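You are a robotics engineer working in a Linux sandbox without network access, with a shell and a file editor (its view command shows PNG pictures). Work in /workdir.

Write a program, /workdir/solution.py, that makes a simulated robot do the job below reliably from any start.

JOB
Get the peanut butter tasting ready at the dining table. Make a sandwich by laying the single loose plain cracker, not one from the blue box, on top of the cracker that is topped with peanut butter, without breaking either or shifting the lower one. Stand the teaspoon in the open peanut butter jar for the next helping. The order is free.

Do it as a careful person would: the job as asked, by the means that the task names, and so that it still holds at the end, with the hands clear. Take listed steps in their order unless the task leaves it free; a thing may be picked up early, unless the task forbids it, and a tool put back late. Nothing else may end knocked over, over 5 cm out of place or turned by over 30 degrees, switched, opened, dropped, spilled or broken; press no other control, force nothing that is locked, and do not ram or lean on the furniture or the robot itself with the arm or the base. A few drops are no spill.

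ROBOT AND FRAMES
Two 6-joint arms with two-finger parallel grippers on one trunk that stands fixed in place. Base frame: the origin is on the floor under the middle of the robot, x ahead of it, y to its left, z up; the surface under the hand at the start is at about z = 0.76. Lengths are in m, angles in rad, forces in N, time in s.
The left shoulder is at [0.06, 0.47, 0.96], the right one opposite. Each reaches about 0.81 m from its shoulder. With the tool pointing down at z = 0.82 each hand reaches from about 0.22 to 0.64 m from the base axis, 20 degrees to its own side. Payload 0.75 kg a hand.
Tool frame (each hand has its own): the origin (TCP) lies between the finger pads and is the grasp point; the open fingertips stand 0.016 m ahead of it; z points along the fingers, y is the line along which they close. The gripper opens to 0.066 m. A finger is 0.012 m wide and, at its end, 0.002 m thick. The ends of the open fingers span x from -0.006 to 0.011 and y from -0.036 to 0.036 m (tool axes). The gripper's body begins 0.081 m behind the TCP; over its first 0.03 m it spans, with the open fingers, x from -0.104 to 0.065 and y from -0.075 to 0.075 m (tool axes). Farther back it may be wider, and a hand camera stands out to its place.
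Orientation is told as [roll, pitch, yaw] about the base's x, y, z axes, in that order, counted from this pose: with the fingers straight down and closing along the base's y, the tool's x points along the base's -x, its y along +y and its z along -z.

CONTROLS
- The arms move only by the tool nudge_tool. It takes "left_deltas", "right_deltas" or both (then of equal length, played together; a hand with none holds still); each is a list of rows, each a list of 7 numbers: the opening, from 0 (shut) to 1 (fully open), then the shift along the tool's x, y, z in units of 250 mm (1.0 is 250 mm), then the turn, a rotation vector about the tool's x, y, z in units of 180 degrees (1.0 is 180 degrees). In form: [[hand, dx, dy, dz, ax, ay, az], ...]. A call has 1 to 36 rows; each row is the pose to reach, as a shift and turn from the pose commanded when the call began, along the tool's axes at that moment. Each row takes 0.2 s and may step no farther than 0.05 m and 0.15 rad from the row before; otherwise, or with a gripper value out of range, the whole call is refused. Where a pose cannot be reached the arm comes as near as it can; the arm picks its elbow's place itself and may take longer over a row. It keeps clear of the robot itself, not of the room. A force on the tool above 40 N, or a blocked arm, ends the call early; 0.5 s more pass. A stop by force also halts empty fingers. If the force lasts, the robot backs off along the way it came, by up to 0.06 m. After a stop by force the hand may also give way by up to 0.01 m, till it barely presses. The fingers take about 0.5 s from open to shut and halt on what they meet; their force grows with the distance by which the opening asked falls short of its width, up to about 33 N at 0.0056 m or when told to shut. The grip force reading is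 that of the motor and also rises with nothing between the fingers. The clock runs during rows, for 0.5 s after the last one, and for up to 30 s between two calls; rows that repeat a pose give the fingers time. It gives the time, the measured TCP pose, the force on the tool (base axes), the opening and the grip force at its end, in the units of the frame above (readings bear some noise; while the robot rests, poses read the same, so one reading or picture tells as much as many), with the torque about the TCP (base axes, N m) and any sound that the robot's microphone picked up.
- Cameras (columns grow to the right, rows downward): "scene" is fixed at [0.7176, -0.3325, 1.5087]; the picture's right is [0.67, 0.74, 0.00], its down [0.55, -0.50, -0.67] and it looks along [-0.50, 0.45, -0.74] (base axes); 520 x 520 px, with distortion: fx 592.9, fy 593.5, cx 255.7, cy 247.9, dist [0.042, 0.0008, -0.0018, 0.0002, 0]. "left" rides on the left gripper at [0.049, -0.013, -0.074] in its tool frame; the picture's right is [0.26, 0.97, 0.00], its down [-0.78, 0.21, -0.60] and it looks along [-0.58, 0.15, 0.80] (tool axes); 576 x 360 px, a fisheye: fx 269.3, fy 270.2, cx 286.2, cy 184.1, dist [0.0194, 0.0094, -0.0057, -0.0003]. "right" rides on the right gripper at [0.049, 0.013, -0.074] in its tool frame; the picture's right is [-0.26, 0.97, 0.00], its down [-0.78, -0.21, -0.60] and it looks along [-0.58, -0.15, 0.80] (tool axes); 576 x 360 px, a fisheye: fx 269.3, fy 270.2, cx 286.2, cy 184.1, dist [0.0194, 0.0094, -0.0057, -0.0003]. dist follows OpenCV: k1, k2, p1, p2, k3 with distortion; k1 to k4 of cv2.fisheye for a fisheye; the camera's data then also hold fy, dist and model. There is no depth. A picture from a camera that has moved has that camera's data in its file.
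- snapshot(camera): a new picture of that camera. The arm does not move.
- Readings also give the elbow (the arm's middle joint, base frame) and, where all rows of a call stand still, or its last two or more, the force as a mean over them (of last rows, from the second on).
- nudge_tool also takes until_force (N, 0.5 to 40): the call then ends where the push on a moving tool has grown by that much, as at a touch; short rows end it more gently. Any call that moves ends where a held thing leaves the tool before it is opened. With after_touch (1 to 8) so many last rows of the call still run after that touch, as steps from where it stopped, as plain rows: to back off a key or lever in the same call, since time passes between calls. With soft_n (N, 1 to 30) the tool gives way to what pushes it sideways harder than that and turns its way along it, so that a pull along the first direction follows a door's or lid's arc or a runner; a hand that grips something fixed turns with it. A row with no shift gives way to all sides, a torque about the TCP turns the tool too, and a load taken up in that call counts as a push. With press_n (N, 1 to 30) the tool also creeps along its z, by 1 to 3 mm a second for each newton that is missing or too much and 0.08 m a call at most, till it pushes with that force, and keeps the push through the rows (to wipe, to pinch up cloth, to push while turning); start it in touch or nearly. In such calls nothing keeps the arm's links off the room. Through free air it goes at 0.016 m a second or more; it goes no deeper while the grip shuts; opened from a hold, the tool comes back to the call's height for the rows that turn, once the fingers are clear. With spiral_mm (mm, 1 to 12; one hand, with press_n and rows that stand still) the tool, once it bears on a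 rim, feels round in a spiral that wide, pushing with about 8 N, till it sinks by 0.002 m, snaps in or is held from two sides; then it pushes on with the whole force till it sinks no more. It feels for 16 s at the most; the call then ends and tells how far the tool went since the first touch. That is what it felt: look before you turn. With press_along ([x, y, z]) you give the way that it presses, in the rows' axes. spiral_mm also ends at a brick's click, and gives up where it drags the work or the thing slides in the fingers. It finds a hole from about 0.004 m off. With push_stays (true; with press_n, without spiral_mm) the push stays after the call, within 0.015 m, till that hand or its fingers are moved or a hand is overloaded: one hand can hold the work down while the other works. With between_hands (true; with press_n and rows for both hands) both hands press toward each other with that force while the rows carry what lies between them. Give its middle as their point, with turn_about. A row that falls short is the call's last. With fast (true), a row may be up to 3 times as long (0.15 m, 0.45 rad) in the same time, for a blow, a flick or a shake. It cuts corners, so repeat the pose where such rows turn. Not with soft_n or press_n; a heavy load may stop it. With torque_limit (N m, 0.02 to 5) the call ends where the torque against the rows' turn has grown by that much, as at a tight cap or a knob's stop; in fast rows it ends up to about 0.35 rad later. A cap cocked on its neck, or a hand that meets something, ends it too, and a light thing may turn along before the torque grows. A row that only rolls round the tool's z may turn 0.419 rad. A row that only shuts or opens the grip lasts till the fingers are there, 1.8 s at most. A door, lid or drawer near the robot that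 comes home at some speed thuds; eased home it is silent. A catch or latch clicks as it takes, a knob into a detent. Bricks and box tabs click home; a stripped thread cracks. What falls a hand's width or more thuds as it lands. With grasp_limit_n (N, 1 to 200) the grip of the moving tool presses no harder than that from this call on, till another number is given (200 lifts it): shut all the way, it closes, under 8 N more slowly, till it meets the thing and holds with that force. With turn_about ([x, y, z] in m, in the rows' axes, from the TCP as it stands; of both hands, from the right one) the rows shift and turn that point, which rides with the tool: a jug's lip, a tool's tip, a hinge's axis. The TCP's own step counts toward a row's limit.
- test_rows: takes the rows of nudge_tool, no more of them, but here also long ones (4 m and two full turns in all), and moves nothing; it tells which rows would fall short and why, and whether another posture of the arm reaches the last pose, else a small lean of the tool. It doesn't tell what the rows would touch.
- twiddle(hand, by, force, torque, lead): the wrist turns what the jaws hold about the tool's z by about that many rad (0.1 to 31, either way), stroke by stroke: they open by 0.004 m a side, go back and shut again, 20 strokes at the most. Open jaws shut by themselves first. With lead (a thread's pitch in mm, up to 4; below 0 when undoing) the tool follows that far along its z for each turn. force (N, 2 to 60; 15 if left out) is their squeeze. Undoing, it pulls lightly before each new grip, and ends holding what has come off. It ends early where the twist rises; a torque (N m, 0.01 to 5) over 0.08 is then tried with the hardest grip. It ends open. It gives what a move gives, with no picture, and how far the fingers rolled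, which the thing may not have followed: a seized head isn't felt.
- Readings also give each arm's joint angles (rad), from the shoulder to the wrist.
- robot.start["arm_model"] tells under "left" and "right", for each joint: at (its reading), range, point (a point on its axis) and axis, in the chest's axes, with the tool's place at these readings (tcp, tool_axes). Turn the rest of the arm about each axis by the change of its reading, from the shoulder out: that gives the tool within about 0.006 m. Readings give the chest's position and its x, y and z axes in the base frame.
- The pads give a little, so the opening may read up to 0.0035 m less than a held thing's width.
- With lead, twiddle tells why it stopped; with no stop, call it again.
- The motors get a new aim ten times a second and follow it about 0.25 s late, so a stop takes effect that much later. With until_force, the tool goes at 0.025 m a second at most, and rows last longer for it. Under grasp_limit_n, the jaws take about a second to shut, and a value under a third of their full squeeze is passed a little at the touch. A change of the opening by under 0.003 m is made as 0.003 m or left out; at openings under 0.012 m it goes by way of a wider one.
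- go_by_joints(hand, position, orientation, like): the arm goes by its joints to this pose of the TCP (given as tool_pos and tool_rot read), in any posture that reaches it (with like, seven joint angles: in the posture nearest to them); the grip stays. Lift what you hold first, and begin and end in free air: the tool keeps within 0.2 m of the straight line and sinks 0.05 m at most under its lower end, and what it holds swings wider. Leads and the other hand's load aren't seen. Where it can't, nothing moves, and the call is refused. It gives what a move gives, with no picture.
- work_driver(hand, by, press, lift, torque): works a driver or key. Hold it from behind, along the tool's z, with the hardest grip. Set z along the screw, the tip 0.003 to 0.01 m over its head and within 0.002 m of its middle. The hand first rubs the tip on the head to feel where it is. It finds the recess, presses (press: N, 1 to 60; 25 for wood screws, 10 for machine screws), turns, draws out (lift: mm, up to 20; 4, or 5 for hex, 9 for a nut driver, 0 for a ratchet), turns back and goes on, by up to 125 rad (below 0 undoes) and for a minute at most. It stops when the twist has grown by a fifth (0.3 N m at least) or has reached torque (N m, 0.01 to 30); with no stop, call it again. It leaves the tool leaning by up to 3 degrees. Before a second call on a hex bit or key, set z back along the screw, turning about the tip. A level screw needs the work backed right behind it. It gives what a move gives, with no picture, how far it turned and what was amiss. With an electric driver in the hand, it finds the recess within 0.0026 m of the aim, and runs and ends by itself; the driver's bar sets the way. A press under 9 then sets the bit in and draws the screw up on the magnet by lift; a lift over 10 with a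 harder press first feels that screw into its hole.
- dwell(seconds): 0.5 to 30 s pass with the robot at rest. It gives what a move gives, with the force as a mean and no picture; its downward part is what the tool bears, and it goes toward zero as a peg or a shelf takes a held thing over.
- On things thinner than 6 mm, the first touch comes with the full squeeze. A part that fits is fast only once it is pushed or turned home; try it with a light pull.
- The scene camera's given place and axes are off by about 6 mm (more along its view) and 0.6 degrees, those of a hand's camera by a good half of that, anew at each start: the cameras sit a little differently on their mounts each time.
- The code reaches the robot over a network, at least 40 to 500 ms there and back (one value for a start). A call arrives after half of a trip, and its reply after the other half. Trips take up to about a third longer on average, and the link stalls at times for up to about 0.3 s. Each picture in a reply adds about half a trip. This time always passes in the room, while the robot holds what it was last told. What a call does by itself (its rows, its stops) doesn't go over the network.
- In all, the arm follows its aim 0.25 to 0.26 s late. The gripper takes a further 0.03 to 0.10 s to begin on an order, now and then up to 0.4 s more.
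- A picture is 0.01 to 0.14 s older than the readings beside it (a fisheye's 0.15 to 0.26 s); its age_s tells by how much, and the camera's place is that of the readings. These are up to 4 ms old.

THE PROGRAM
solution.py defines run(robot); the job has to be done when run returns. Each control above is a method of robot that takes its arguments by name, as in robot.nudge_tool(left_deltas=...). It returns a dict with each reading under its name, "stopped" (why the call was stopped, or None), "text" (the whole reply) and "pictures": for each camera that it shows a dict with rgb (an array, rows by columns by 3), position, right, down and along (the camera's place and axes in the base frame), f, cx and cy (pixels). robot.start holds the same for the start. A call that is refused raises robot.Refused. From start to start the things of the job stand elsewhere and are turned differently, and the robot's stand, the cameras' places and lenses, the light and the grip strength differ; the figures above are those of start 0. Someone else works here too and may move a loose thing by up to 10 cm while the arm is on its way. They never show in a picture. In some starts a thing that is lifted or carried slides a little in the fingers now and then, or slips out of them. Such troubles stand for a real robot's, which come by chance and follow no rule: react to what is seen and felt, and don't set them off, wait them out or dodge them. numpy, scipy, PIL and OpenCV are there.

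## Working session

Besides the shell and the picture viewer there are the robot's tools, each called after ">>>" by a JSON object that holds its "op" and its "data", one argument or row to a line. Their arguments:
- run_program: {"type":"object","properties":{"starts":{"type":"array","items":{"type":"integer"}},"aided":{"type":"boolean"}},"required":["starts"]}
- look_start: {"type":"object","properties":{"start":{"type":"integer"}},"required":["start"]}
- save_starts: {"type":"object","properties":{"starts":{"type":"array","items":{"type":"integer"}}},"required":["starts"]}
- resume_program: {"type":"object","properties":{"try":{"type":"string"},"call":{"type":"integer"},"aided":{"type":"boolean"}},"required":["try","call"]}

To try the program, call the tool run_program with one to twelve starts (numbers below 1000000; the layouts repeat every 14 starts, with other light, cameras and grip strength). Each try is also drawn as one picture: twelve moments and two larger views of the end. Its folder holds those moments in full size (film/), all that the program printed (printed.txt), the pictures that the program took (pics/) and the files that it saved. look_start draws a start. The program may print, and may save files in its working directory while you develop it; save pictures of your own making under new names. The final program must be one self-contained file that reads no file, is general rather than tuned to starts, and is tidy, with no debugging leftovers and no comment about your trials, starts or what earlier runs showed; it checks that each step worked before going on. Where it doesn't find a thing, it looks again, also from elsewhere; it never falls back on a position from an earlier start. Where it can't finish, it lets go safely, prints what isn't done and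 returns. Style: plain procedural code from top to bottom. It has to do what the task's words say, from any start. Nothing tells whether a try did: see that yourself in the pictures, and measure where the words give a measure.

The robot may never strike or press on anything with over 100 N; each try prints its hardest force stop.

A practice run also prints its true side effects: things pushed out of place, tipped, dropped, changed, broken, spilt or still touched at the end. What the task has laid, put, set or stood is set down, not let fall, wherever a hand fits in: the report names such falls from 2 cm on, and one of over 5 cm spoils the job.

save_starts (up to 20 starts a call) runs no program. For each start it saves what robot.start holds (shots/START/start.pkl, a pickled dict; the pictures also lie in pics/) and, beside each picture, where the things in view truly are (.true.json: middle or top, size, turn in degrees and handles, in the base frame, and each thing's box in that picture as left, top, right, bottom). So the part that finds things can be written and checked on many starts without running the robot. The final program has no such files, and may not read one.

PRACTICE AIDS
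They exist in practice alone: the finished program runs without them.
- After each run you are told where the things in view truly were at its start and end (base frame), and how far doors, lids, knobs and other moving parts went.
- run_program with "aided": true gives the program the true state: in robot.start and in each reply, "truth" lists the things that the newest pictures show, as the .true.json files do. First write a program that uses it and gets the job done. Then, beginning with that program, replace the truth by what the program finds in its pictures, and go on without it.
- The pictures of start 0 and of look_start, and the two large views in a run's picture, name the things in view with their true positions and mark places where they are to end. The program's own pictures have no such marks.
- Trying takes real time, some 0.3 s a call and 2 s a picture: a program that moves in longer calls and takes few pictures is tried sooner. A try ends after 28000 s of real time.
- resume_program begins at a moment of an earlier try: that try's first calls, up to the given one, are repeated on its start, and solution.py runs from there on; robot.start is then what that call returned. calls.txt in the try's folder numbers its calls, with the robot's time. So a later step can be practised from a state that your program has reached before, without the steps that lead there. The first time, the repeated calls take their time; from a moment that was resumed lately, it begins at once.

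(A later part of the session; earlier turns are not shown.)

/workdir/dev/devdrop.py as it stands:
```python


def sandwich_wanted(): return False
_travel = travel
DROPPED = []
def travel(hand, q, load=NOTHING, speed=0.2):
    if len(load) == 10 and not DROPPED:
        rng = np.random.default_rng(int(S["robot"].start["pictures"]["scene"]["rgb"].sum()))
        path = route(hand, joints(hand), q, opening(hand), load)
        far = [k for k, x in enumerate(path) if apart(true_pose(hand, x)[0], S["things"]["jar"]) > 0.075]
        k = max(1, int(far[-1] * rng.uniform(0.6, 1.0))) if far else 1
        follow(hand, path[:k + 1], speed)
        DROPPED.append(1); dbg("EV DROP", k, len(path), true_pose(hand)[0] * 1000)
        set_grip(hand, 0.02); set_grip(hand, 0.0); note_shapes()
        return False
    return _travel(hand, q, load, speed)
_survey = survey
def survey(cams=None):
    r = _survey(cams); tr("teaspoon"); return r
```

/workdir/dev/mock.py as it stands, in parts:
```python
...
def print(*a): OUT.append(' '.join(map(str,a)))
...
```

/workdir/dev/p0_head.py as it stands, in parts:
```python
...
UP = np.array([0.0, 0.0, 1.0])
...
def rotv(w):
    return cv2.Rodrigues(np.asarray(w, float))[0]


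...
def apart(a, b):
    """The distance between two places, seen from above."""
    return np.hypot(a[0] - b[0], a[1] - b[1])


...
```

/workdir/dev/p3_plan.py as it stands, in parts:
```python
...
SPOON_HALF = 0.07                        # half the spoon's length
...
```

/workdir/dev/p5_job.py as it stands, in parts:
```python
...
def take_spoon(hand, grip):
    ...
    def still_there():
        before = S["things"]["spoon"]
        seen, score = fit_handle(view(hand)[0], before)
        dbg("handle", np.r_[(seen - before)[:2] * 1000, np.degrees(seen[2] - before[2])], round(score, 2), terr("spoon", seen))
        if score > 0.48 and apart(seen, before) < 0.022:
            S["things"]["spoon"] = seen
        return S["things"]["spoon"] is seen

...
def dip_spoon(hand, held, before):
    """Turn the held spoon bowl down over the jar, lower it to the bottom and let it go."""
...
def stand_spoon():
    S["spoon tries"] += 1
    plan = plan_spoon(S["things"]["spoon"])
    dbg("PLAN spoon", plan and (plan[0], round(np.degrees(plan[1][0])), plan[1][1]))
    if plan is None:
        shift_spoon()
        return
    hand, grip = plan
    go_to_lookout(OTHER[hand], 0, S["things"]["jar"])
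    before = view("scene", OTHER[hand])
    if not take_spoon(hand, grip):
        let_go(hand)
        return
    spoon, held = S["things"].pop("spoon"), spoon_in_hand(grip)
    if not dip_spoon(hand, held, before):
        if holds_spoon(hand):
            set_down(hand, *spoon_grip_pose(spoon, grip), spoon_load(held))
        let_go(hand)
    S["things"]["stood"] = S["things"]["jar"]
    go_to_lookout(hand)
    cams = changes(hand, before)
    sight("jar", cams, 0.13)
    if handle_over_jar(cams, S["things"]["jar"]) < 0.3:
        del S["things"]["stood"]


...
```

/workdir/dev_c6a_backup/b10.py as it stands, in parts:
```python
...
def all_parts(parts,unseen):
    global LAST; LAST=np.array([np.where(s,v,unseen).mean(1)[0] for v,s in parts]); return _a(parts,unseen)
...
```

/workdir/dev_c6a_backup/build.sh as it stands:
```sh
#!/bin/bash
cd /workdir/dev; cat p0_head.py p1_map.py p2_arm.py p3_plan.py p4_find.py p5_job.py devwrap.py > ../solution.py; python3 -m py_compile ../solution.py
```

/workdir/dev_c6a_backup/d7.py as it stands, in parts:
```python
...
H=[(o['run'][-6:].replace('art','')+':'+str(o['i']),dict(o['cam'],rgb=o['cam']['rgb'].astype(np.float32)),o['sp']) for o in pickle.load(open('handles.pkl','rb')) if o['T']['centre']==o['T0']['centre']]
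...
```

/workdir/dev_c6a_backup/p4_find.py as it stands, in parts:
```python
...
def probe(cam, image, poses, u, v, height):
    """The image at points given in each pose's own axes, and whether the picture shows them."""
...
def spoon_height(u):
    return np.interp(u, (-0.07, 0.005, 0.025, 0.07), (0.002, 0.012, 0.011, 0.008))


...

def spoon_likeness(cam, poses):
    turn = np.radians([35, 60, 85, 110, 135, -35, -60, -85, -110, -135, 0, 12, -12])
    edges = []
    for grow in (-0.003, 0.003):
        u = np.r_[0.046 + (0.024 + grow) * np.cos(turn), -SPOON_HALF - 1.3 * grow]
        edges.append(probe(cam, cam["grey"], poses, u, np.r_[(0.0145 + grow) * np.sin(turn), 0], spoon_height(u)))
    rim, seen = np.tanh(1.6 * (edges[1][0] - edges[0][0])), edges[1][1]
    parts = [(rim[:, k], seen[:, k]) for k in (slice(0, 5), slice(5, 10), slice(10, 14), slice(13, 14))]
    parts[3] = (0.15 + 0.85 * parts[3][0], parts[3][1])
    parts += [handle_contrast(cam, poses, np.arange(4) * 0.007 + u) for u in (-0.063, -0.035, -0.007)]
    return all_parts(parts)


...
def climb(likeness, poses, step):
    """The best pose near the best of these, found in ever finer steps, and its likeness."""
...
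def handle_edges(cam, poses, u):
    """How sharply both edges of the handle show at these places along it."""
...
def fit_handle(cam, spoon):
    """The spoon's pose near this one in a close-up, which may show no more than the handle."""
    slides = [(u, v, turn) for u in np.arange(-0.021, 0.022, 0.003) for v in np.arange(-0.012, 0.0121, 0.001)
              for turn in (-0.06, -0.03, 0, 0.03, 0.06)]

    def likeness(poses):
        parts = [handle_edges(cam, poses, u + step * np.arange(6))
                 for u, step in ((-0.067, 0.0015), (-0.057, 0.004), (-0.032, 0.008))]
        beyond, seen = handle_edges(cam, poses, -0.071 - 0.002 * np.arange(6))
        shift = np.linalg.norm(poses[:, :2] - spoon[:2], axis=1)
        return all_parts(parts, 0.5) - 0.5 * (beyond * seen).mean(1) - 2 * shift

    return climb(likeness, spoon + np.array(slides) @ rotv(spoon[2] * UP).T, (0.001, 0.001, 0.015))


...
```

```bash
cd /workdir/dev; cat ov.py; python3 ov.py 029_start0:36,38,44 029_start7:38,40,45
```

```text
import sys,pickle,cv2,numpy as np
for f in ('p0_head','p1_map','p2_arm','p3_plan','p4_find'): exec(open(f+'.py').read())
np.set_printoptions(precision=1,suppress=True)
ims=[]
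def outline(sp):
    u=np.linspace(-0.07,0.02,10); t=np.linspace(0,6.28,14); U=np.r_[u,0.046+0.024*np.cos(t)]; V=np.r_[0*u,0.0145*np.sin(t)]
    return np.c_[sp[0]+U*np.cos(sp[2])-V*np.sin(sp[2]),sp[1]+U*np.sin(sp[2])+V*np.cos(sp[2]),TABLE+spoon_height(U)]
for a in sys.argv[1:]:
    run,idx=a.split(':'); L=pickle.load(open(f'/workdir/runs/{run}/log.pkl','rb'))
    for i in map(int,idx.split(',')):
        n=L[i][1]['camera']; r=L[i][2]; c=camera_of(r['pictures'][n]); c.update(p=r['cam']['p'],R=r['cam']['R']); im=r['pictures'][n]['rgb'].copy()
        sp=r['cam']['things']['spoon']; fit,sc=fit_handle(with_colours(c),sp); t=[t for t in r['truth'] if t['name']=='teaspoon'][0]; tt=np.r_[t['centre'][:2],np.radians(t['yaw'])]
        print(run,i,'before-true',np.r_[(sp-tt)[:2]*1000,np.degrees(wrap(sp[2]-tt[2]))],'fit-true',np.r_[(fit-tt)[:2]*1000,np.degrees(wrap(fit[2]-tt[2]))],round(float(sc),2),t['tilt'],'h',round(c['p'][2]-TABLE,3))
        for p,col in ((sp,(0,0,255)),(fit,(0,255,0))):
            for q in project(c,outline(p)): cv2.circle(im,tuple(np.clip(q,-999,999).astype(int).tolist()),2,col,-1)
        im=cv2.resize(im,(512,320),interpolation=cv2.INTER_AREA); cv2.putText(im,f'{run[-2:]}:{i}',(5,20),0,0.7,(255,0,0),2); ims.append(im)
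while len(ims)%3: ims.append(ims[0]*0)
cv2.imwrite('/tmp/a.png',np.vstack([np.hstack(ims[i:i+3]) for i in range(0,len(ims),3)])[...,::-1])
029_start0 36 before-true [-3.3 -2.7  1.3] fit-true [-15.8 -10.9  -1. ] 0.71 13 h 0.16
029_start0 38 before-true [-15.8 -10.9  -1. ] fit-true [-25.1 -20.6  -0.3] 0.66 13 h 0.126
029_start0 44 before-true [-25.1 -20.6  -0.3] fit-true [-19.4 -20.8   1.7] 0.6 13 h 0.097
029_start7 38 before-true [-3.5  1.7  0.7] fit-true [-6.4  0.2  1.8] 0.66 13 h 0.164
029_start7 40 before-true [-6.4  0.2  1.8] fit-true [-8.9  0.4  1.9] 0.68 13 h 0.127
029_start7 45 before-true [-8.9  0.4  1.9] fit-true [-7.4  0.1  2.2] 0.68 13 h 0.099
```

View /tmp/a.png

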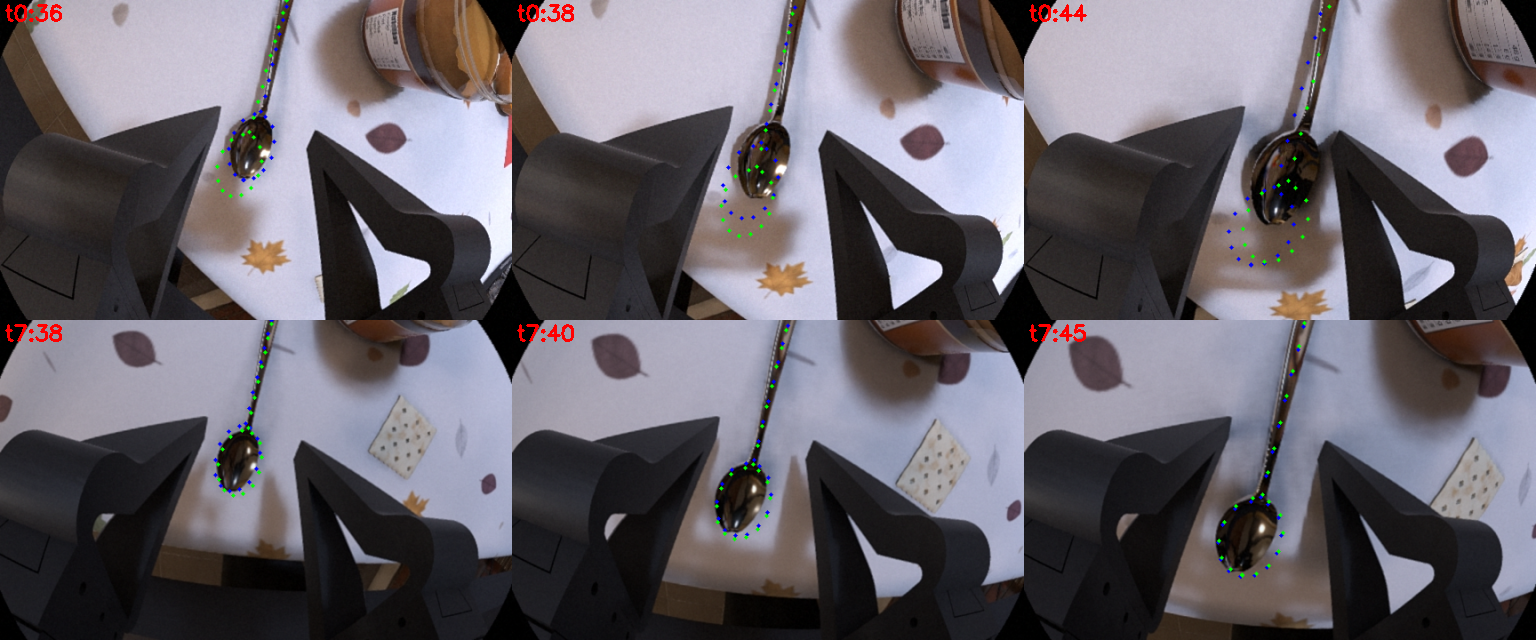

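```bash
cd /workdir/dev; cat d7.py
```

```text
import sys,pickle,cv2,glob,numpy as np,os
for f in ('p0_head','p1_map','p2_arm','p3_plan','p4_find'): exec(open(f+'.py').read())
np.set_printoptions(precision=2,suppress=True,linewidth=200)
H=[(o['run'][-6:].replace('art','')+':'+str(o['i']),dict(o['cam'],rgb=o['cam']['rgb'].astype(np.float32)),o['sp']) for o in pickle.load(open('handles.pkl','rb')) if o['T']['centre']==o['T0']['centre']]
for d in sorted(glob.glob('/workdir/runs/02[347]_*')+glob.glob('/workdir/runs/02[89]_*')+glob.glob('/workdir/runs/03*')):
    L=pickle.load(open(d+'/log.pkl','rb'))
    for l in open(d+'/dbg.txt'):
        if '] handle [' in l:
            i=int(l.split('|')[1].split(']')[0]); r=L[i][2]; c=camera_of(r['pictures'][L[i][1]['camera']]); c.update(p=r['cam']['p'],R=r['cam']['R']); sp=r['cam']['things']['spoon']
            t=[t for t in r['truth'] if t['name']=='teaspoon']
            if t and apart(t[0]['centre'],sp)<0.035: H.append((d.split('/')[-1].replace('start','')[1:]+':'+str(i),c,sp))
if len(sys.argv)>1: exec(open(sys.argv[1]).read())
rng=np.random.default_rng(0); ims=[]; good=[]; bad=[]; rep=[]
for name,c,sp in H:
    cam=with_colours(c); p,s=fit_handle(cam,sp); good.append(s)
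    for _ in range(2):
        q=sp+rotv(sp[2]*UP)@rng.uniform(-1,1,3)*[0.008,0.008,0.03]; p2,s2=fit_handle(cam,q); rep.append((apart(p2-0.044*heading(p2[2]),p-0.044*heading(p[2]))*1000,name))
    for _ in range(3):
        a=rng.uniform(0,6.3); dd=rng.uniform(0.025,0.1); q=sp+dd*heading(a); p2,s2=fit_handle(cam,q)
        if apart(p2,q)<0.022 and apart(p2,p)>0.008: bad.append(s2)
    U,V=np.meshgrid(np.arange(-0.09,-0.01,0.0005),np.arange(-0.011,0.011,0.0005))
    im=probe(cam,cam['rgb'],p[None],U.ravel(),V.ravel(),spoon_height(U.ravel()))[0].reshape(*U.shape,3).astype(np.uint8).copy()
    im[[0,1,2,3,-4,-3,-2,-1],40]=(0,255,0); im[22,[0,1,2,3,-4,-3,-2,-1]]=(0,255,0); cv2.putText(im,f'{name} {s:.2f}',(45,9),0,0.3,(0,0,255),1); ims.append(np.pad(im,((1,1),(1,1),(0,0))))
print(len(H),'good',np.sort(good)[:12],'bad',np.sort(bad)[::-1][:10],len(bad)); print([(round(a,1),n) for a,n in sorted(rep)[::-1][:12]])
while len(ims)%8: ims.append(ims[0]*0)
cv2.imwrite('/tmp/a.png',np.vstack([np.hstack(ims[i:i+8]) for i in range(0,len(ims),8)])[...,::-1])
```

```bash
cd /workdir/dev; cat > /tmp/v3.py <<'EOF'
def spoon_rim(cam, poses):
    """How much darker the spoon is than the cloth: left of the bowl, right of it, at its tip and at the handle's end."""
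    turn = np.radians([35, 60, 85, 110, 135, -35, -60, -85, -110, -135, 0, 12, -12])
    edges = []
    for grow in (-0.003, 0.003):
        u = np.r_[0.046 + (0.024 + grow) * np.cos(turn), -SPOON_HALF - 1.3 * grow]
        edges.append(probe(cam, cam["grey"], poses, u, np.r_[(0.0145 + grow) * np.sin(turn), 0], spoon_height(u)))
    return np.tanh(1.6 * (edges[1][0] - edges[0][0])), edges[1][1]

def fit_handle(cam, spoon):
    slides = [(u, v, turn) for u in np.arange(-0.021, 0.022, 0.003) for v in np.arange(-0.012, 0.0121, 0.001)
              for turn in (-0.06, -0.03, 0, 0.03, 0.06)]

    def likeness(poses):
        parts = [handle_edges(cam, poses, u + step * np.arange(6))
                 for u, step in ((-0.067, 0.0015), (-0.057, 0.004), (-0.032, 0.008))]
        rim, seen = spoon_rim(cam, poses)
        parts.append((0.45 + 0.55 * rim, seen))
        beyond, seen = handle_edges(cam, poses, -0.071 - 0.002 * np.arange(6))
        shift = np.linalg.norm(poses[:, :2] - spoon[:2], axis=1)
        return all_parts(parts, 0.75) - 0.5 * (beyond * seen).mean(1) - 2 * shift

    return climb(likeness, spoon + np.array(slides) @ rotv(spoon[2] * UP).T, (0.001, 0.001, 0.015))
EOF
python3 - <<'EOF'
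s=open('/workdir/dev/d7.py').read()
s=s.replace("if t and apart(t[0]['centre'],sp)<0.035: H.append((d.split('/')[-1].replace('start','')[1:]+':'+str(i),c,sp))",
"""if t and apart(t[0]['centre'],sp)<0.035:
                if apart(t[0]['centre'],sp)>0.012 and '029' in d: sp=np.r_[np.array(t[0]['centre'][:2])-0.003,sp[2]]
                H.append((d.split('/')[-1].replace('start','')[1:]+':'+str(i),c,sp))""")
s=s.replace("p,s=fit_handle(cam,sp); good.append(s)","p,s=fit_handle(cam,sp); good.append(s); mv.append((round(apart(p,sp)*1000,1),name))").replace("rep=[]","rep=[]; mv=[]")
s+="print('moves',[(float(a),b) for a,b in sorted(mv)[::-1][:12]])\n"
s=s.replace("(round(a,1),n)","(round(float(a),1),n)")
open('/workdir/dev/d7.py','w').write(s)
EOF
(python3 d7.py > /tmp/o1 2>&1 &); sleep 2; python3 d7.py /tmp/v3.py > /tmp/o2 2>&1; sleep 1; cat /tmp/o1 /tmp/o2
```

```text
141 good [0.42 0.56 0.59 0.6  0.61 0.61 0.61 0.62 0.64 0.64 0.65 0.65] bad [0.75 0.63 0.63 0.62 0.6  0.57 0.55 0.53 0.52 0.52] 313
[(15.3, '29_0:38'), (10.5, '27_12:46'), (10.1, '27_12:46'), (7.5, '29_7:38'), (6.3, '27_13:56'), (6.0, 'st2:63'), (4.5, '29_7:40'), (4.1, '29_7:45'), (4.1, '28_16:62'), (3.7, '27_13:63'), (2.8, '29_5:14'), (2.7, '24_8:197')]
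moves [(22.2, '27_13:63'), (18.4, '27_8:66'), (17.7, '27_8:48'), (15.1, '29_0:44'), (15.1, '27_8:64'), (15.0, '29_0:36'), (14.0, '27_8:46'), (13.2, '29_0:38'), (8.5, 'st8:58'), (7.6, 'st8:60'), (7.3, '27_12:46'), (7.1, '28_18:45')]
141 good [0.5  0.59 0.64 0.64 0.66 0.66 0.67 0.67 0.67 0.67 0.68 0.68] bad [0.75 0.75 0.75 0.75 0.75 0.75 0.75 0.75 0.74 0.74] 295
[(15.4, '27_12:40'), (14.2, '27_12:40'), (6.5, 'st2:100'), (5.8, 'st2:82'), (5.0, '29_2:16'), (4.9, '27_12:69'), (3.7, '27_13:63'), (3.3, '29_0:44'), (3.1, '27_13:63'), (2.8, '29_0:69'), (2.6, '24_8:197'), (2.4, '24_8:59')]
moves [(22.2, '27_13:63'), (18.3, '27_8:66'), (17.7, '27_8:48'), (15.1, '27_8:64'), (13.9, '27_8:46'), (7.6, 'st8:60'), (7.1, '27_8:91'), (7.0, 'st8:58'), (6.9, '27_12:64'), (6.8, '28_18:45'), (6.3, 'st8:82'), (6.2, 'st2:119')]
```

```bash
cd /workdir/dev; python3 - <<'EOF'
s=open('/workdir/dev/d7.py').read()
s=s.replace("if apart(p2,q)<0.022 and apart(p2,p)>0.008: bad.append(s2)","if apart(p2,q)<0.022 and apart(p2,p)>0.008 and probe(cam,cam['grey'],q[None],[-0.05,-0.02],[0,0],0.005)[1].all(): bad.append(s2)")
open('/workdir/dev/d7.py','w').write(s)
EOF
sed 's/all_parts(parts, 0.75)/all_parts(parts, 0.65)/; s/0.45 + 0.55 \* rim/0.55 + 0.45 * rim/' /tmp/v3.py > /tmp/v4.py
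(python3 d7.py /tmp/v4.py > /tmp/o1 2>&1 &); sleep 2; python3 d7.py /tmp/v3.py > /tmp/o2 2>&1; sleep 1; cat /tmp/o1 /tmp/o2; sed -i "s/^np.set_printoptions/import os\nif os.environ.get('V'): exec(open(os.environ['V']).read())\nnp.set_printoptions/" ov.py; V=/tmp/v3.py python3 ov.py 027_start12:40 027_start13:63 027_start8:66 029_start0:36,38,44
```

```text
141 good [0.48 0.6  0.62 0.62 0.63 0.63 0.64 0.65 0.65 0.67 0.68 0.69] bad [0.71 0.58 0.56 0.56 0.52 0.51 0.51 0.5  0.49 0.49] 226
[(14.2, '27_12:40'), (5.8, 'st2:82'), (4.9, '27_12:69'), (4.5, '29_0:36'), (4.5, '29_0:36'), (3.7, '27_13:63'), (3.4, '29_0:44'), (3.1, '27_13:63'), (2.6, '24_8:197'), (2.3, '24_8:59'), (2.3, '24_8:59'), (2.1, '29_0:44')]
moves [(22.2, '27_13:63'), (18.4, '27_8:66'), (17.7, '27_8:48'), (15.1, '27_8:64'), (13.9, '27_8:46'), (7.6, 'st8:60'), (7.1, '27_8:91'), (7.0, 'st8:58'), (6.9, '28_18:45'), (6.9, '27_12:64'), (6.3, 'st8:82'), (6.0, 'st8:85')]
141 good [0.5  0.59 0.64 0.64 0.66 0.66 0.67 0.67 0.67 0.67 0.68 0.68] bad [0.69 0.61 0.58 0.56 0.54 0.52 0.49 0.47 0.46 0.46] 219
[(15.4, '27_12:40'), (14.2, '27_12:40'), (6.5, 'st2:100'), (5.8, 'st2:82'), (5.0, '29_2:16'), (4.9, '27_12:69'), (3.7, '27_13:63'), (3.3, '29_0:44'), (3.1, '27_13:63'), (2.8, '29_0:69'), (2.6, '24_8:197'), (2.4, '24_8:59')]
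moves [(22.2, '27_13:63'), (18.3, '27_8:66'), (17.7, '27_8:48'), (15.1, '27_8:64'), (13.9, '27_8:46'), (7.6, 'st8:60'), (7.1, '27_8:91'), (7.0, 'st8:58'), (6.9, '27_12:64'), (6.8, '28_18:45'), (6.3, 'st8:82'), (6.2, 'st2:119')]
027_start12 40 before-true [ 0.8  0.3 -2.6] fit-true [ 2. -4.  1.] 0.68 0 h 0.077
027_start13 63 before-true [ 0.5 -1.2 -1.3] fit-true [-20.8  -7.7  -4.5] 0.5 18 h 0.108
027_start8 66 before-true [14.  -8.2 -0.7] fit-true [11.   9.9 -0.4] 0.75 0 h 0.107
029_start0 36 before-true [-3.3 -2.7  1.3] fit-true [-0.6 -0.4  1.8] 0.75 13 h 0.16
029_start0 38 before-true [-15.8 -10.9  -1. ] fit-true [-3.4 -3.7  2.2] 0.73 13 h 0.126
029_start0 44 before-true [-25.1 -20.6  -0.3] fit-true [-11.  -11.4   2.8] 0.7 13 h 0.097
```

View /tmp/a.png

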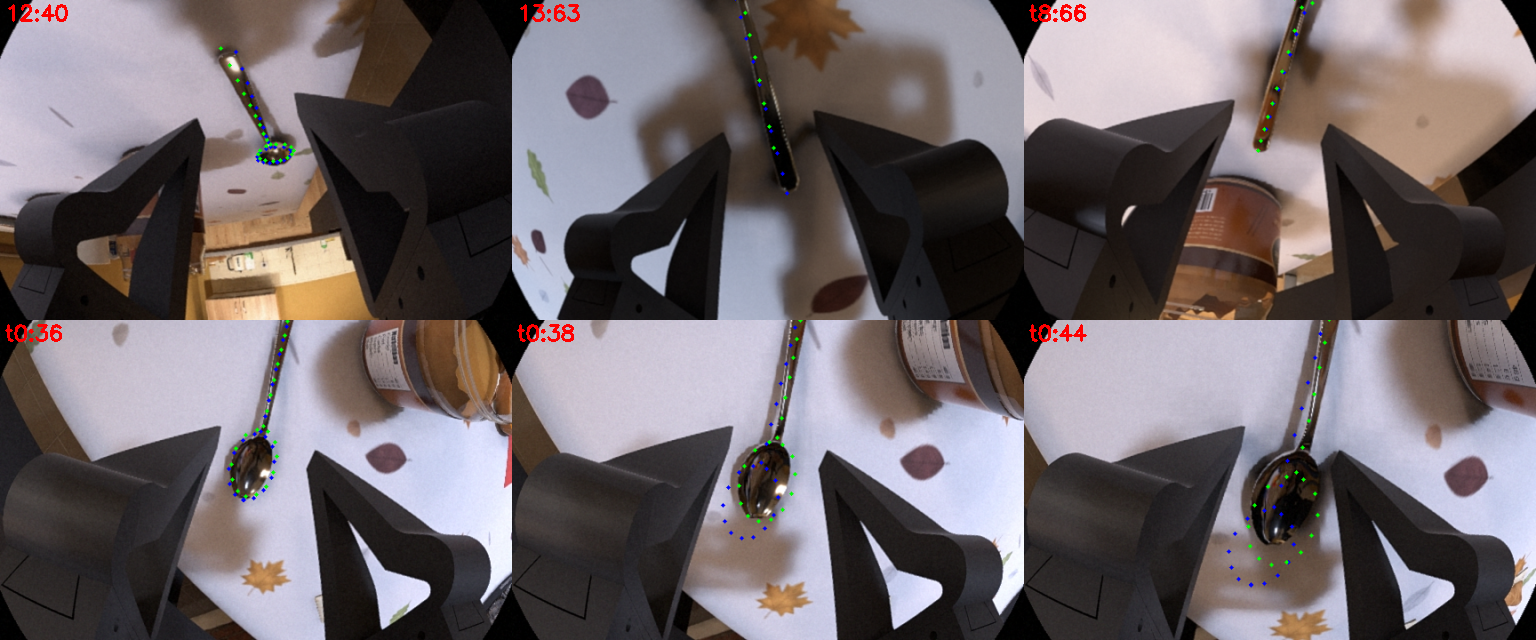

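```bash
cd /workdir/dev; python3 - <<'EOF'
s = open('p4_find.py').read()
old = s[s.index('def spoon_likeness(cam, poses):'):s.index('    parts = [(rim[:, k], seen[:, k]) for k in')]
s = s.replace(old, '''def spoon_rim(cam, poses):
    """How much darker than the cloth the spoon is: left of the bowl, right of it, at its tip and at the handle's end."""
    turn = np.radians([35, 60, 85, 110, 135, -35, -60, -85, -110, -135, 0, 12, -12])
    edges = []
    for grow in (-0.003, 0.003):
        u = np.r_[0.046 + (0.024 + grow) * np.cos(turn), -SPOON_HALF - 1.3 * grow]
        edges.append(probe(cam, cam["grey"], poses, u, np.r_[(0.0145 + grow) * np.sin(turn), 0], spoon_height(u)))
    return np.tanh(1.6 * (edges[1][0] - edges[0][0])), edges[1][1]


def spoon_likeness(cam, poses):
    rim, seen = spoon_rim(cam, poses)
''')
s = s.replace('''        beyond, seen = handle_edges(cam, poses, -0.071 - 0.002 * np.arange(6))
        shift''', '''        rim, seen = spoon_rim(cam, poses)
        parts.append((0.45 + 0.55 * rim, seen))
        beyond, seen = handle_edges(cam, poses, -0.071 - 0.002 * np.arange(6))
        shift''').replace("all_parts(parts, 0.5) - 0.5", "all_parts(parts, 0.75) - 0.5")
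s = s.replace('"""The spoon\'s pose near this one in a close-up, which may show no more than the handle."""', '"""The spoon\'s pose near this one in a close-up, which may leave out either of its ends."""')
open('p4_find.py', 'w').write(s)
s = open('p5_job.py').read()
s = s.replace("if score > 0.48 and", "if score > 0.52 and")
s = s.replace('''    if not dip_spoon(hand, held, before):
        if holds''', '''    dipped = dip_spoon(hand, held, before)
    if not dipped:
        if holds''')
s = s.replace('S["things"]["jar"]) < 0.3:', 'S["things"]["jar"]) < (0.3 if dipped else 0.6):')
open('p5_job.py', 'w').write(s)
EOF
./build.sh; python3 mock.py 0 14 0 | tail -1; sed -i 's/rng.uniform(0.6, 1.0)/rng.uniform(0.85, 1.0)/; s/> 0.075\]/> 0.06]/' devdrop.py; cat devdrop.py >> ../solution.py
```

```text
14 / 14 calls 45.57142857142857 rows 561.7142857142857 NO 0
```

>>> {"op": "run_program", "data": {
  "starts": [1,3,6,9,10,11],
  "aided": true
}}

```text
start 1: the program ran to its end; ended at 374 s after 149 calls; force stops 0; side effects: none; picture: runs/030_start1/film.png
truly, at the start (base frame, m): plain cracker middle [0.398, -0.217, 0.762], turned -130.0 degrees; topped cracker middle [0.49, -0.165, 0.762], turned 161.0 degrees; teaspoon middle [0.376, -0.018, 0.767], turned -93.0 degrees; peanut butter jar middle [0.357, 0.175, 0.808], turned 56.0 degrees; mini pumpkin middle [0.39, -0.528, 0.957], turned -160.0 degrees; peanut butter dollop middle [0.489, -0.165, 0.769]; browning dial middle [0.37, -0.457, 0.809], turned to 100.0 degrees (shut 0.0, open 250.0); jar lid middle [0.599, -0.056, 0.77], turned 180.0 degrees
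truly, at the end (base frame, m): plain cracker middle [0.398, -0.217, 0.762], turned -130.0 degrees; topped cracker middle [0.49, -0.165, 0.762], turned 161.0 degrees; teaspoon middle [0.363, 0.189, 0.829], turned -101.0 degrees; peanut butter jar middle [0.357, 0.175, 0.808], turned 56.0 degrees; mini pumpkin middle [0.39, -0.528, 0.957], turned -160.0 degrees; browning dial middle [0.37, -0.457, 0.809], turned to 100.0 degrees (shut 0.0, open 250.0); silk flower bunch middle [0.374, -0.655, 1.049], turned 180.0 degrees; reheat button middle [0.443, -0.474, 0.813], slid to -0.0 (shut 0.0, open 0.002); toaster lever middle [0.392, -0.578, 0.865], slid to -0.0 (shut 0.0, open 0.06); cancel button middle [0.443, -0.474, 0.789], slid to -0.0 (shut 0.0, open 0.002); vase middle [0.38, -0.649, 0.976], turned 180.0 degrees; peanut butter dollop middle [0.489, -0.165, 0.769]; toaster middle [0.388, -0.601, 0.841], turned 172.0 degrees; mug middle [0.54, 0.465, 0.807], turned -160.0 degrees
truly, parts that move: browning dial turns from 0 (shut) to 250 (open) degrees: 100 at the start, 100 to 100 on the way, 100 at the end; toaster lever slides from 0 (shut) to 60 (open) mm: -0 at the start, -0 to -0 on the way, -0 at the end; cancel button slides from 0 (shut) to 2 (open) mm: -0 at the start, -0 to -0 on the way, -0 at the end; reheat button slides from 0 (shut) to 2 (open) mm: -0 at the start, -0 to -0 on the way, -0 at the end; frozen button slides from 0 (shut) to 2 (open) mm: -0 at the start, -0 to -0 on the way, -0 at the end
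Not done: the plain cracker is not seen lying on the topped one.

start 3: the program ran to its end; ended at 208 s after 72 calls; force stops 0; side effects: none; picture: runs/030_start3/film.png
truly, at the start (base frame, m): plain cracker middle [0.36, -0.122, 0.762], turned 96.0 degrees; topped cracker middle [0.538, -0.183, 0.762], turned -46.0 degrees; teaspoon middle [0.28, 0.013, 0.767], turned -83.0 degrees; peanut butter jar middle [0.385, 0.104, 0.808], turned 163.0 degrees; peanut butter dollop middle [0.539, -0.184, 0.769]; snack plate middle [0.615, 0.235, 0.77], turned 180.0 degrees
truly, at the end (base frame, m): plain cracker middle [0.36, -0.122, 0.762], turned 96.0 degrees; topped cracker middle [0.538, -0.183, 0.762], turned -46.0 degrees; teaspoon middle [0.404, 0.056, 0.767], turned -158.0 degrees; peanut butter jar middle [0.385, 0.104, 0.808], turned 163.0 degrees; mini pumpkin middle [0.44, -0.578, 0.957], turned -160.0 degrees; browning dial middle [0.421, -0.506, 0.809], turned to 100.0 degrees (shut 0.0, open 250.0); frozen button middle [0.493, -0.524, 0.837], slid to -0.0 (shut 0.0, open 0.002); reheat button middle [0.493, -0.524, 0.813], slid to -0.0 (shut 0.0, open 0.002); silk flower bunch middle [0.424, -0.705, 1.049], turned 180.0 degrees; toaster lever middle [0.442, -0.627, 0.865], slid to -0.0 (shut 0.0, open 0.06); peanut butter dollop middle [0.539, -0.184, 0.769]
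truly, parts that move: browning dial turns from 0 (shut) to 250 (open) degrees: 100 at the start, 100 to 100 on the way, 100 at the end; frozen button slides from 0 (shut) to 2 (open) mm: -0 at the start, -0 to -0 on the way, -0 at the end; reheat button slides from 0 (shut) to 2 (open) mm: -0 at the start, -0 to -0 on the way, -0 at the end; toaster lever slides from 0 (shut) to 60 (open) mm: -0 at the start, -0 to -0 on the way, -0 at the end; cancel button slides from 0 (shut) to 2 (open) mm: -0 at the start, -0 to -0 on the way, -0 at the end
Not done: the plain cracker is not seen lying on the topped one.
Not done: the teaspoon is not seen standing in the jar.

start 6: the program ran to its end; ended at 261 s after 99 calls; force stops 0; side effects: none; picture: runs/030_start6/film.png
truly, at the start (base frame, m): plain cracker middle [0.422, -0.253, 0.762], turned -106.0 degrees; topped cracker middle [0.499, -0.282, 0.762], turned -55.0 degrees; teaspoon middle [0.287, 0.065, 0.767], turned 55.0 degrees; peanut butter jar middle [0.333, -0.091, 0.808], turned 29.0 degrees; mini pumpkin middle [0.39, -0.628, 0.957], turned -160.0 degrees; frozen button middle [0.443, -0.574, 0.837], slid to -0.0 (shut 0.0, open 0.002); browning dial middle [0.37, -0.557, 0.809], turned to 100.0 degrees (shut 0.0, open 250.0); reheat button middle [0.443, -0.574, 0.813], slid to -0.0 (shut 0.0, open 0.002); silk flower bunch middle [0.374, -0.755, 1.049], turned 180.0 degrees; cancel button middle [0.443, -0.574, 0.789], slid to -0.0 (shut 0.0, open 0.002); pine cone middle [0.629, -0.609, 0.943], turned -160.0 degrees; pepper shaker cap middle [0.603, -0.582, 0.864], turned 180.0 degrees; toaster lever middle [0.392, -0.678, 0.865], slid to -0.0 (shut 0.0, open 0.06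); peanut butter dollop middle [0.499, -0.283, 0.769]; vase middle [0.38, -0.749, 0.976], turned 180.0 degrees; toaster middle [0.388, -0.701, 0.841], turned 172.0 degrees
truly, at the end (base frame, m): plain cracker middle [0.422, -0.253, 0.762], turned -106.0 degrees; topped cracker middle [0.499, -0.282, 0.762], turned -55.0 degrees; teaspoon middle [0.33, -0.108, 0.83], turned 80.0 degrees; peanut butter jar middle [0.333, -0.091, 0.808], turned 29.0 degrees; browning dial middle [0.37, -0.557, 0.809], turned to 100.0 degrees (shut 0.0, open 250.0); frozen button middle [0.443, -0.574, 0.837], slid to -0.0 (shut 0.0, open 0.002); peanut butter dollop middle [0.499, -0.283, 0.769]; reheat button middle [0.443, -0.574, 0.813], slid to -0.0 (shut 0.0, open 0.002); mug middle [0.54, 0.365, 0.807], turned -160.0 degrees; cancel button middle [0.443, -0.574, 0.789], slid to -0.0 (shut 0.0, open 0.002); toaster lever middle [0.392, -0.678, 0.865], slid to -0.0 (shut 0.0, open 0.06)
truly, parts that move: frozen button slides from 0 (shut) to 2 (open) mm: -0 at the start, -0 to -0 on the way, -0 at the end; browning dial turns from 0 (shut) to 250 (open) degrees: 100 at the start, 100 to 100 on the way, 100 at the end; reheat button slides from 0 (shut) to 2 (open) mm: -0 at the start, -0 to -0 on the way, -0 at the end; cancel button slides from 0 (shut) to 2 (open) mm: -0 at the start, -0 to -0 on the way, -0 at the end; toaster lever slides from 0 (shut) to 60 (open) mm: -0 at the start, -0 to -0 on the way, -0 at the end
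Not done: the plain cracker is not seen lying on the topped one.

start 9: the program ran to its end; ended at 193 s after 76 calls; force stops 0; side effects: none; picture: runs/030_start9/film.png
truly, at the start (base frame, m): plain cracker middle [0.339, -0.293, 0.762], turned -169.0 degrees; topped cracker middle [0.548, -0.314, 0.762], turned -55.0 degrees; teaspoon middle [0.379, -0.085, 0.767], turned -65.0 degrees; peanut butter jar middle [0.485, 0.05, 0.808], turned 94.0 degrees; mini pumpkin middle [0.44, -0.578, 0.957], turned -160.0 degrees; silk flower bunch middle [0.424, -0.705, 1.049], turned 180.0 degrees; vase middle [0.43, -0.699, 0.976], turned 180.0 degrees; browning dial middle [0.42, -0.507, 0.809], turned to 100.0 degrees (shut 0.0, open 250.0); frozen button middle [0.493, -0.524, 0.837], slid to -0.0 (shut 0.0, open 0.002); toaster lever middle [0.442, -0.628, 0.865], slid to -0.0 (shut 0.0, open 0.06); reheat button middle [0.493, -0.524, 0.813], slid to -0.0 (shut 0.0, open 0.002); toaster middle [0.438, -0.651, 0.841], turned 172.0 degrees; cancel button middle [0.493, -0.524, 0.789], slid to -0.0 (shut 0.0, open 0.002); pine cone middle [0.679, -0.559, 0.943], turned -160.0 degrees; painted pumpkin middle [0.642, -0.668, 0.983], turned 180.0 degrees; pepper shaker cap middle [0.653, -0.532, 0.864], turned 180.0 degrees
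truly, at the end (base frame, m): plain cracker middle [0.339, -0.293, 0.762], turned -169.0 degrees; topped cracker middle [0.548, -0.314, 0.762], turned -55.0 degrees; teaspoon middle [0.5, 0.058, 0.83], turned -162.0 degrees; peanut butter jar middle [0.485, 0.05, 0.808], turned 93.0 degrees; mini pumpkin middle [0.44, -0.578, 0.957], turned -160.0 degrees; browning dial middle [0.42, -0.507, 0.809], turned to 100.0 degrees (shut 0.0, open 250.0); frozen button middle [0.493, -0.524, 0.837], slid to -0.0 (shut 0.0, open 0.002); reheat button middle [0.493, -0.524, 0.813], slid to -0.0 (shut 0.0, open 0.002); toaster lever middle [0.442, -0.628, 0.865], slid to -0.0 (shut 0.0, open 0.06); cancel button middle [0.493, -0.524, 0.789], slid to -0.0 (shut 0.0, open 0.002); peanut butter dollop middle [0.548, -0.315, 0.769]; toaster middle [0.438, -0.651, 0.841], turned 172.0 degrees
truly, parts that move: browning dial turns from 0 (shut) to 250 (open) degrees: 100 at the start, 100 to 100 on the way, 100 at the end; frozen button slides from 0 (shut) to 2 (open) mm: -0 at the start, -0 to -0 on the way, -0 at the end; toaster lever slides from 0 (shut) to 60 (open) mm: -0 at the start, -0 to -0 on the way, -0 at the end; reheat button slides from 0 (shut) to 2 (open) mm: -0 at the start, -0 to -0 on the way, -0 at the end; cancel button slides from 0 (shut) to 2 (open) mm: -0 at the start, -0 to -0 on the way, -0 at the end
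Not done: the plain cracker is not seen lying on the topped one.

start 10: the program ran to its end; ended at 259 s after 99 calls; force stops 0; side effects: none; picture: runs/030_start10/film.png
truly, at the start (base frame, m): plain cracker middle [0.404, -0.152, 0.762], turned -161.0 degrees; topped cracker middle [0.492, -0.263, 0.762], turned -91.0 degrees; teaspoon middle [0.298, -0.018, 0.767], turned 131.0 degrees; peanut butter jar middle [0.358, 0.143, 0.808], turned -47.0 degrees; mini pumpkin middle [0.39, -0.528, 0.957], turned -160.0 degrees; snack plate middle [0.565, 0.285, 0.77], turned 180.0 degrees; jar lid middle [0.599, -0.056, 0.77], turned 180.0 degrees; browning dial middle [0.37, -0.457, 0.809], turned to 100.0 degrees (shut 0.0, open 250.0); frozen button middle [0.443, -0.474, 0.837], slid to -0.0 (shut 0.0, open 0.002); peanut butter dollop middle [0.492, -0.264, 0.769]; silk flower bunch middle [0.374, -0.655, 1.049], turned 180.0 degrees; reheat button middle [0.443, -0.474, 0.813], slid to -0.0 (shut 0.0, open 0.002)
truly, at the end (base frame, m): plain cracker middle [0.404, -0.152, 0.762], turned -161.0 degrees; topped cracker middle [0.492, -0.263, 0.762], turned -91.0 degrees; teaspoon middle [0.359, 0.143, 0.834], turned -77.0 degrees; peanut butter jar middle [0.358, 0.143, 0.808], turned -47.0 degrees; mini pumpkin middle [0.39, -0.528, 0.957], turned -160.0 degrees; browning dial middle [0.37, -0.457, 0.809], turned to 100.0 degrees (shut 0.0, open 250.0); frozen button middle [0.443, -0.474, 0.837], slid to -0.0 (shut 0.0, open 0.002); toaster lever middle [0.392, -0.578, 0.865], slid to -0.0 (shut 0.0, open 0.06); reheat button middle [0.443, -0.474, 0.813], slid to -0.0 (shut 0.0, open 0.002); cancel button middle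 [0.443, -0.474, 0.789], slid to -0.0 (shut 0.0, open 0.002); toaster middle [0.388, -0.601, 0.841], turned 172.0 degrees; peanut butter dollop middle [0.492, -0.264, 0.769]; mug middle [0.54, 0.465, 0.807], turned -160.0 degrees; pepper shaker cap middle [0.603, -0.482, 0.864], turned 180.0 degrees
truly, parts that move: browning dial turns from 0 (shut) to 250 (open) degrees: 100 at the start, 100 to 100 on the way, 100 at the end; frozen button slides from 0 (shut) to 2 (open) mm: -0 at the start, -0 to -0 on the way, -0 at the end; reheat button slides from 0 (shut) to 2 (open) mm: -0 at the start, -0 to -0 on the way, -0 at the end; toaster lever slides from 0 (shut) to 60 (open) mm: -0 at the start, -0 to -0 on the way, -0 at the end; cancel button slides from 0 (shut) to 2 (open) mm: -0 at the start, -0 to -0 on the way, -0 at the end
Not done: the plain cracker is not seen lying on the topped one.

start 11: the program ran to its end; ended at 296 s after 115 calls; force stops 0; side effects: none; picture: runs/030_start11/film.png
truly, at the start (base frame, m): plain cracker middle [0.325, -0.16, 0.762], turned 29.0 degrees; topped cracker middle [0.49, -0.213, 0.762], turned -10.0 degrees; teaspoon middle [0.318, -0.073, 0.767], turned 1.0 degrees; peanut butter jar middle [0.38, 0.078, 0.808], turned 31.0 degrees; peanut butter dollop middle [0.491, -0.213, 0.769]; mini pumpkin middle [0.39, -0.628, 0.957], turned -160.0 degrees; frozen button middle [0.443, -0.574, 0.837], slid to -0.0 (shut 0.0, open 0.002); browning dial middle [0.37, -0.557, 0.809], turned to 100.0 degrees (shut 0.0, open 250.0); jar lid middle [0.599, -0.156, 0.77], turned 180.0 degrees; reheat button middle [0.443, -0.574, 0.813], slid to -0.0 (shut 0.0, open 0.002); cancel button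 middle [0.443, -0.574, 0.789], slid to -0.0 (shut 0.0, open 0.002); tasting card middle [0.67, -0.218, 0.76], its own corners [[0.766, -0.172, 0.76], [0.597, -0.14, 0.76], [0.574, -0.264, 0.76], [0.743, -0.296, 0.76]], 100% lying open; pepper shaker cap middle [0.603, -0.582, 0.864], turned 180.0 degrees; pine cone middle [0.629, -0.609, 0.943], turned -160.0 degrees; snack plate middle [0.565, 0.185, 0.77], turned 180.0 degrees; pepper shaker middle [0.603, -0.582, 0.826], turned 180.0 degrees
truly, at the end (base frame, m): plain cracker middle [0.325, -0.16, 0.762], turned 29.0 degrees; topped cracker middle [0.49, -0.213, 0.762], turned -10.0 degrees; teaspoon middle [0.372, 0.073, 0.826], turned 18.0 degrees; peanut butter jar middle [0.38, 0.078, 0.808], turned 31.0 degrees; mini pumpkin middle [0.39, -0.628, 0.957], turned -160.0 degrees; browning dial middle [0.37, -0.557, 0.809], turned to 100.0 degrees (shut 0.0, open 250.0); frozen button middle [0.443, -0.574, 0.837], slid to -0.0 (shut 0.0, open 0.002); peanut butter dollop middle [0.491, -0.213, 0.769]; reheat button middle [0.443, -0.574, 0.813], slid to -0.0 (shut 0.0, open 0.002); mug middle [0.54, 0.365, 0.807], turned -160.0 degrees; cancel button middle [0.443, -0.574, 0.789], slid to -0.0 (shut 0.0, open 0.002); silk flower bunch middle [0.374, -0.755, 1.049], turned 180.0 degrees; toaster lever middle [0.392, -0.678, 0.865], slid to -0.0 (shut 0.0, open 0.06)
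truly, parts that move: frozen button slides from 0 (shut) to 2 (open) mm: -0 at the start, -0 to -0 on the way, -0 at the end; browning dial turns from 0 (shut) to 250 (open) degrees: 100 at the start, 100 to 100 on the way, 100 at the end; reheat button slides from 0 (shut) to 2 (open) mm: -0 at the start, -0 to -0 on the way, -0 at the end; cancel button slides from 0 (shut) to 2 (open) mm: -0 at the start, -0 to -0 on the way, -0 at the end; toaster lever slides from 0 (shut) to 60 (open) mm: -0 at the start, -0 to -0 on the way, -0 at the end
Not done: the plain cracker is not seen lying on the topped one.
```

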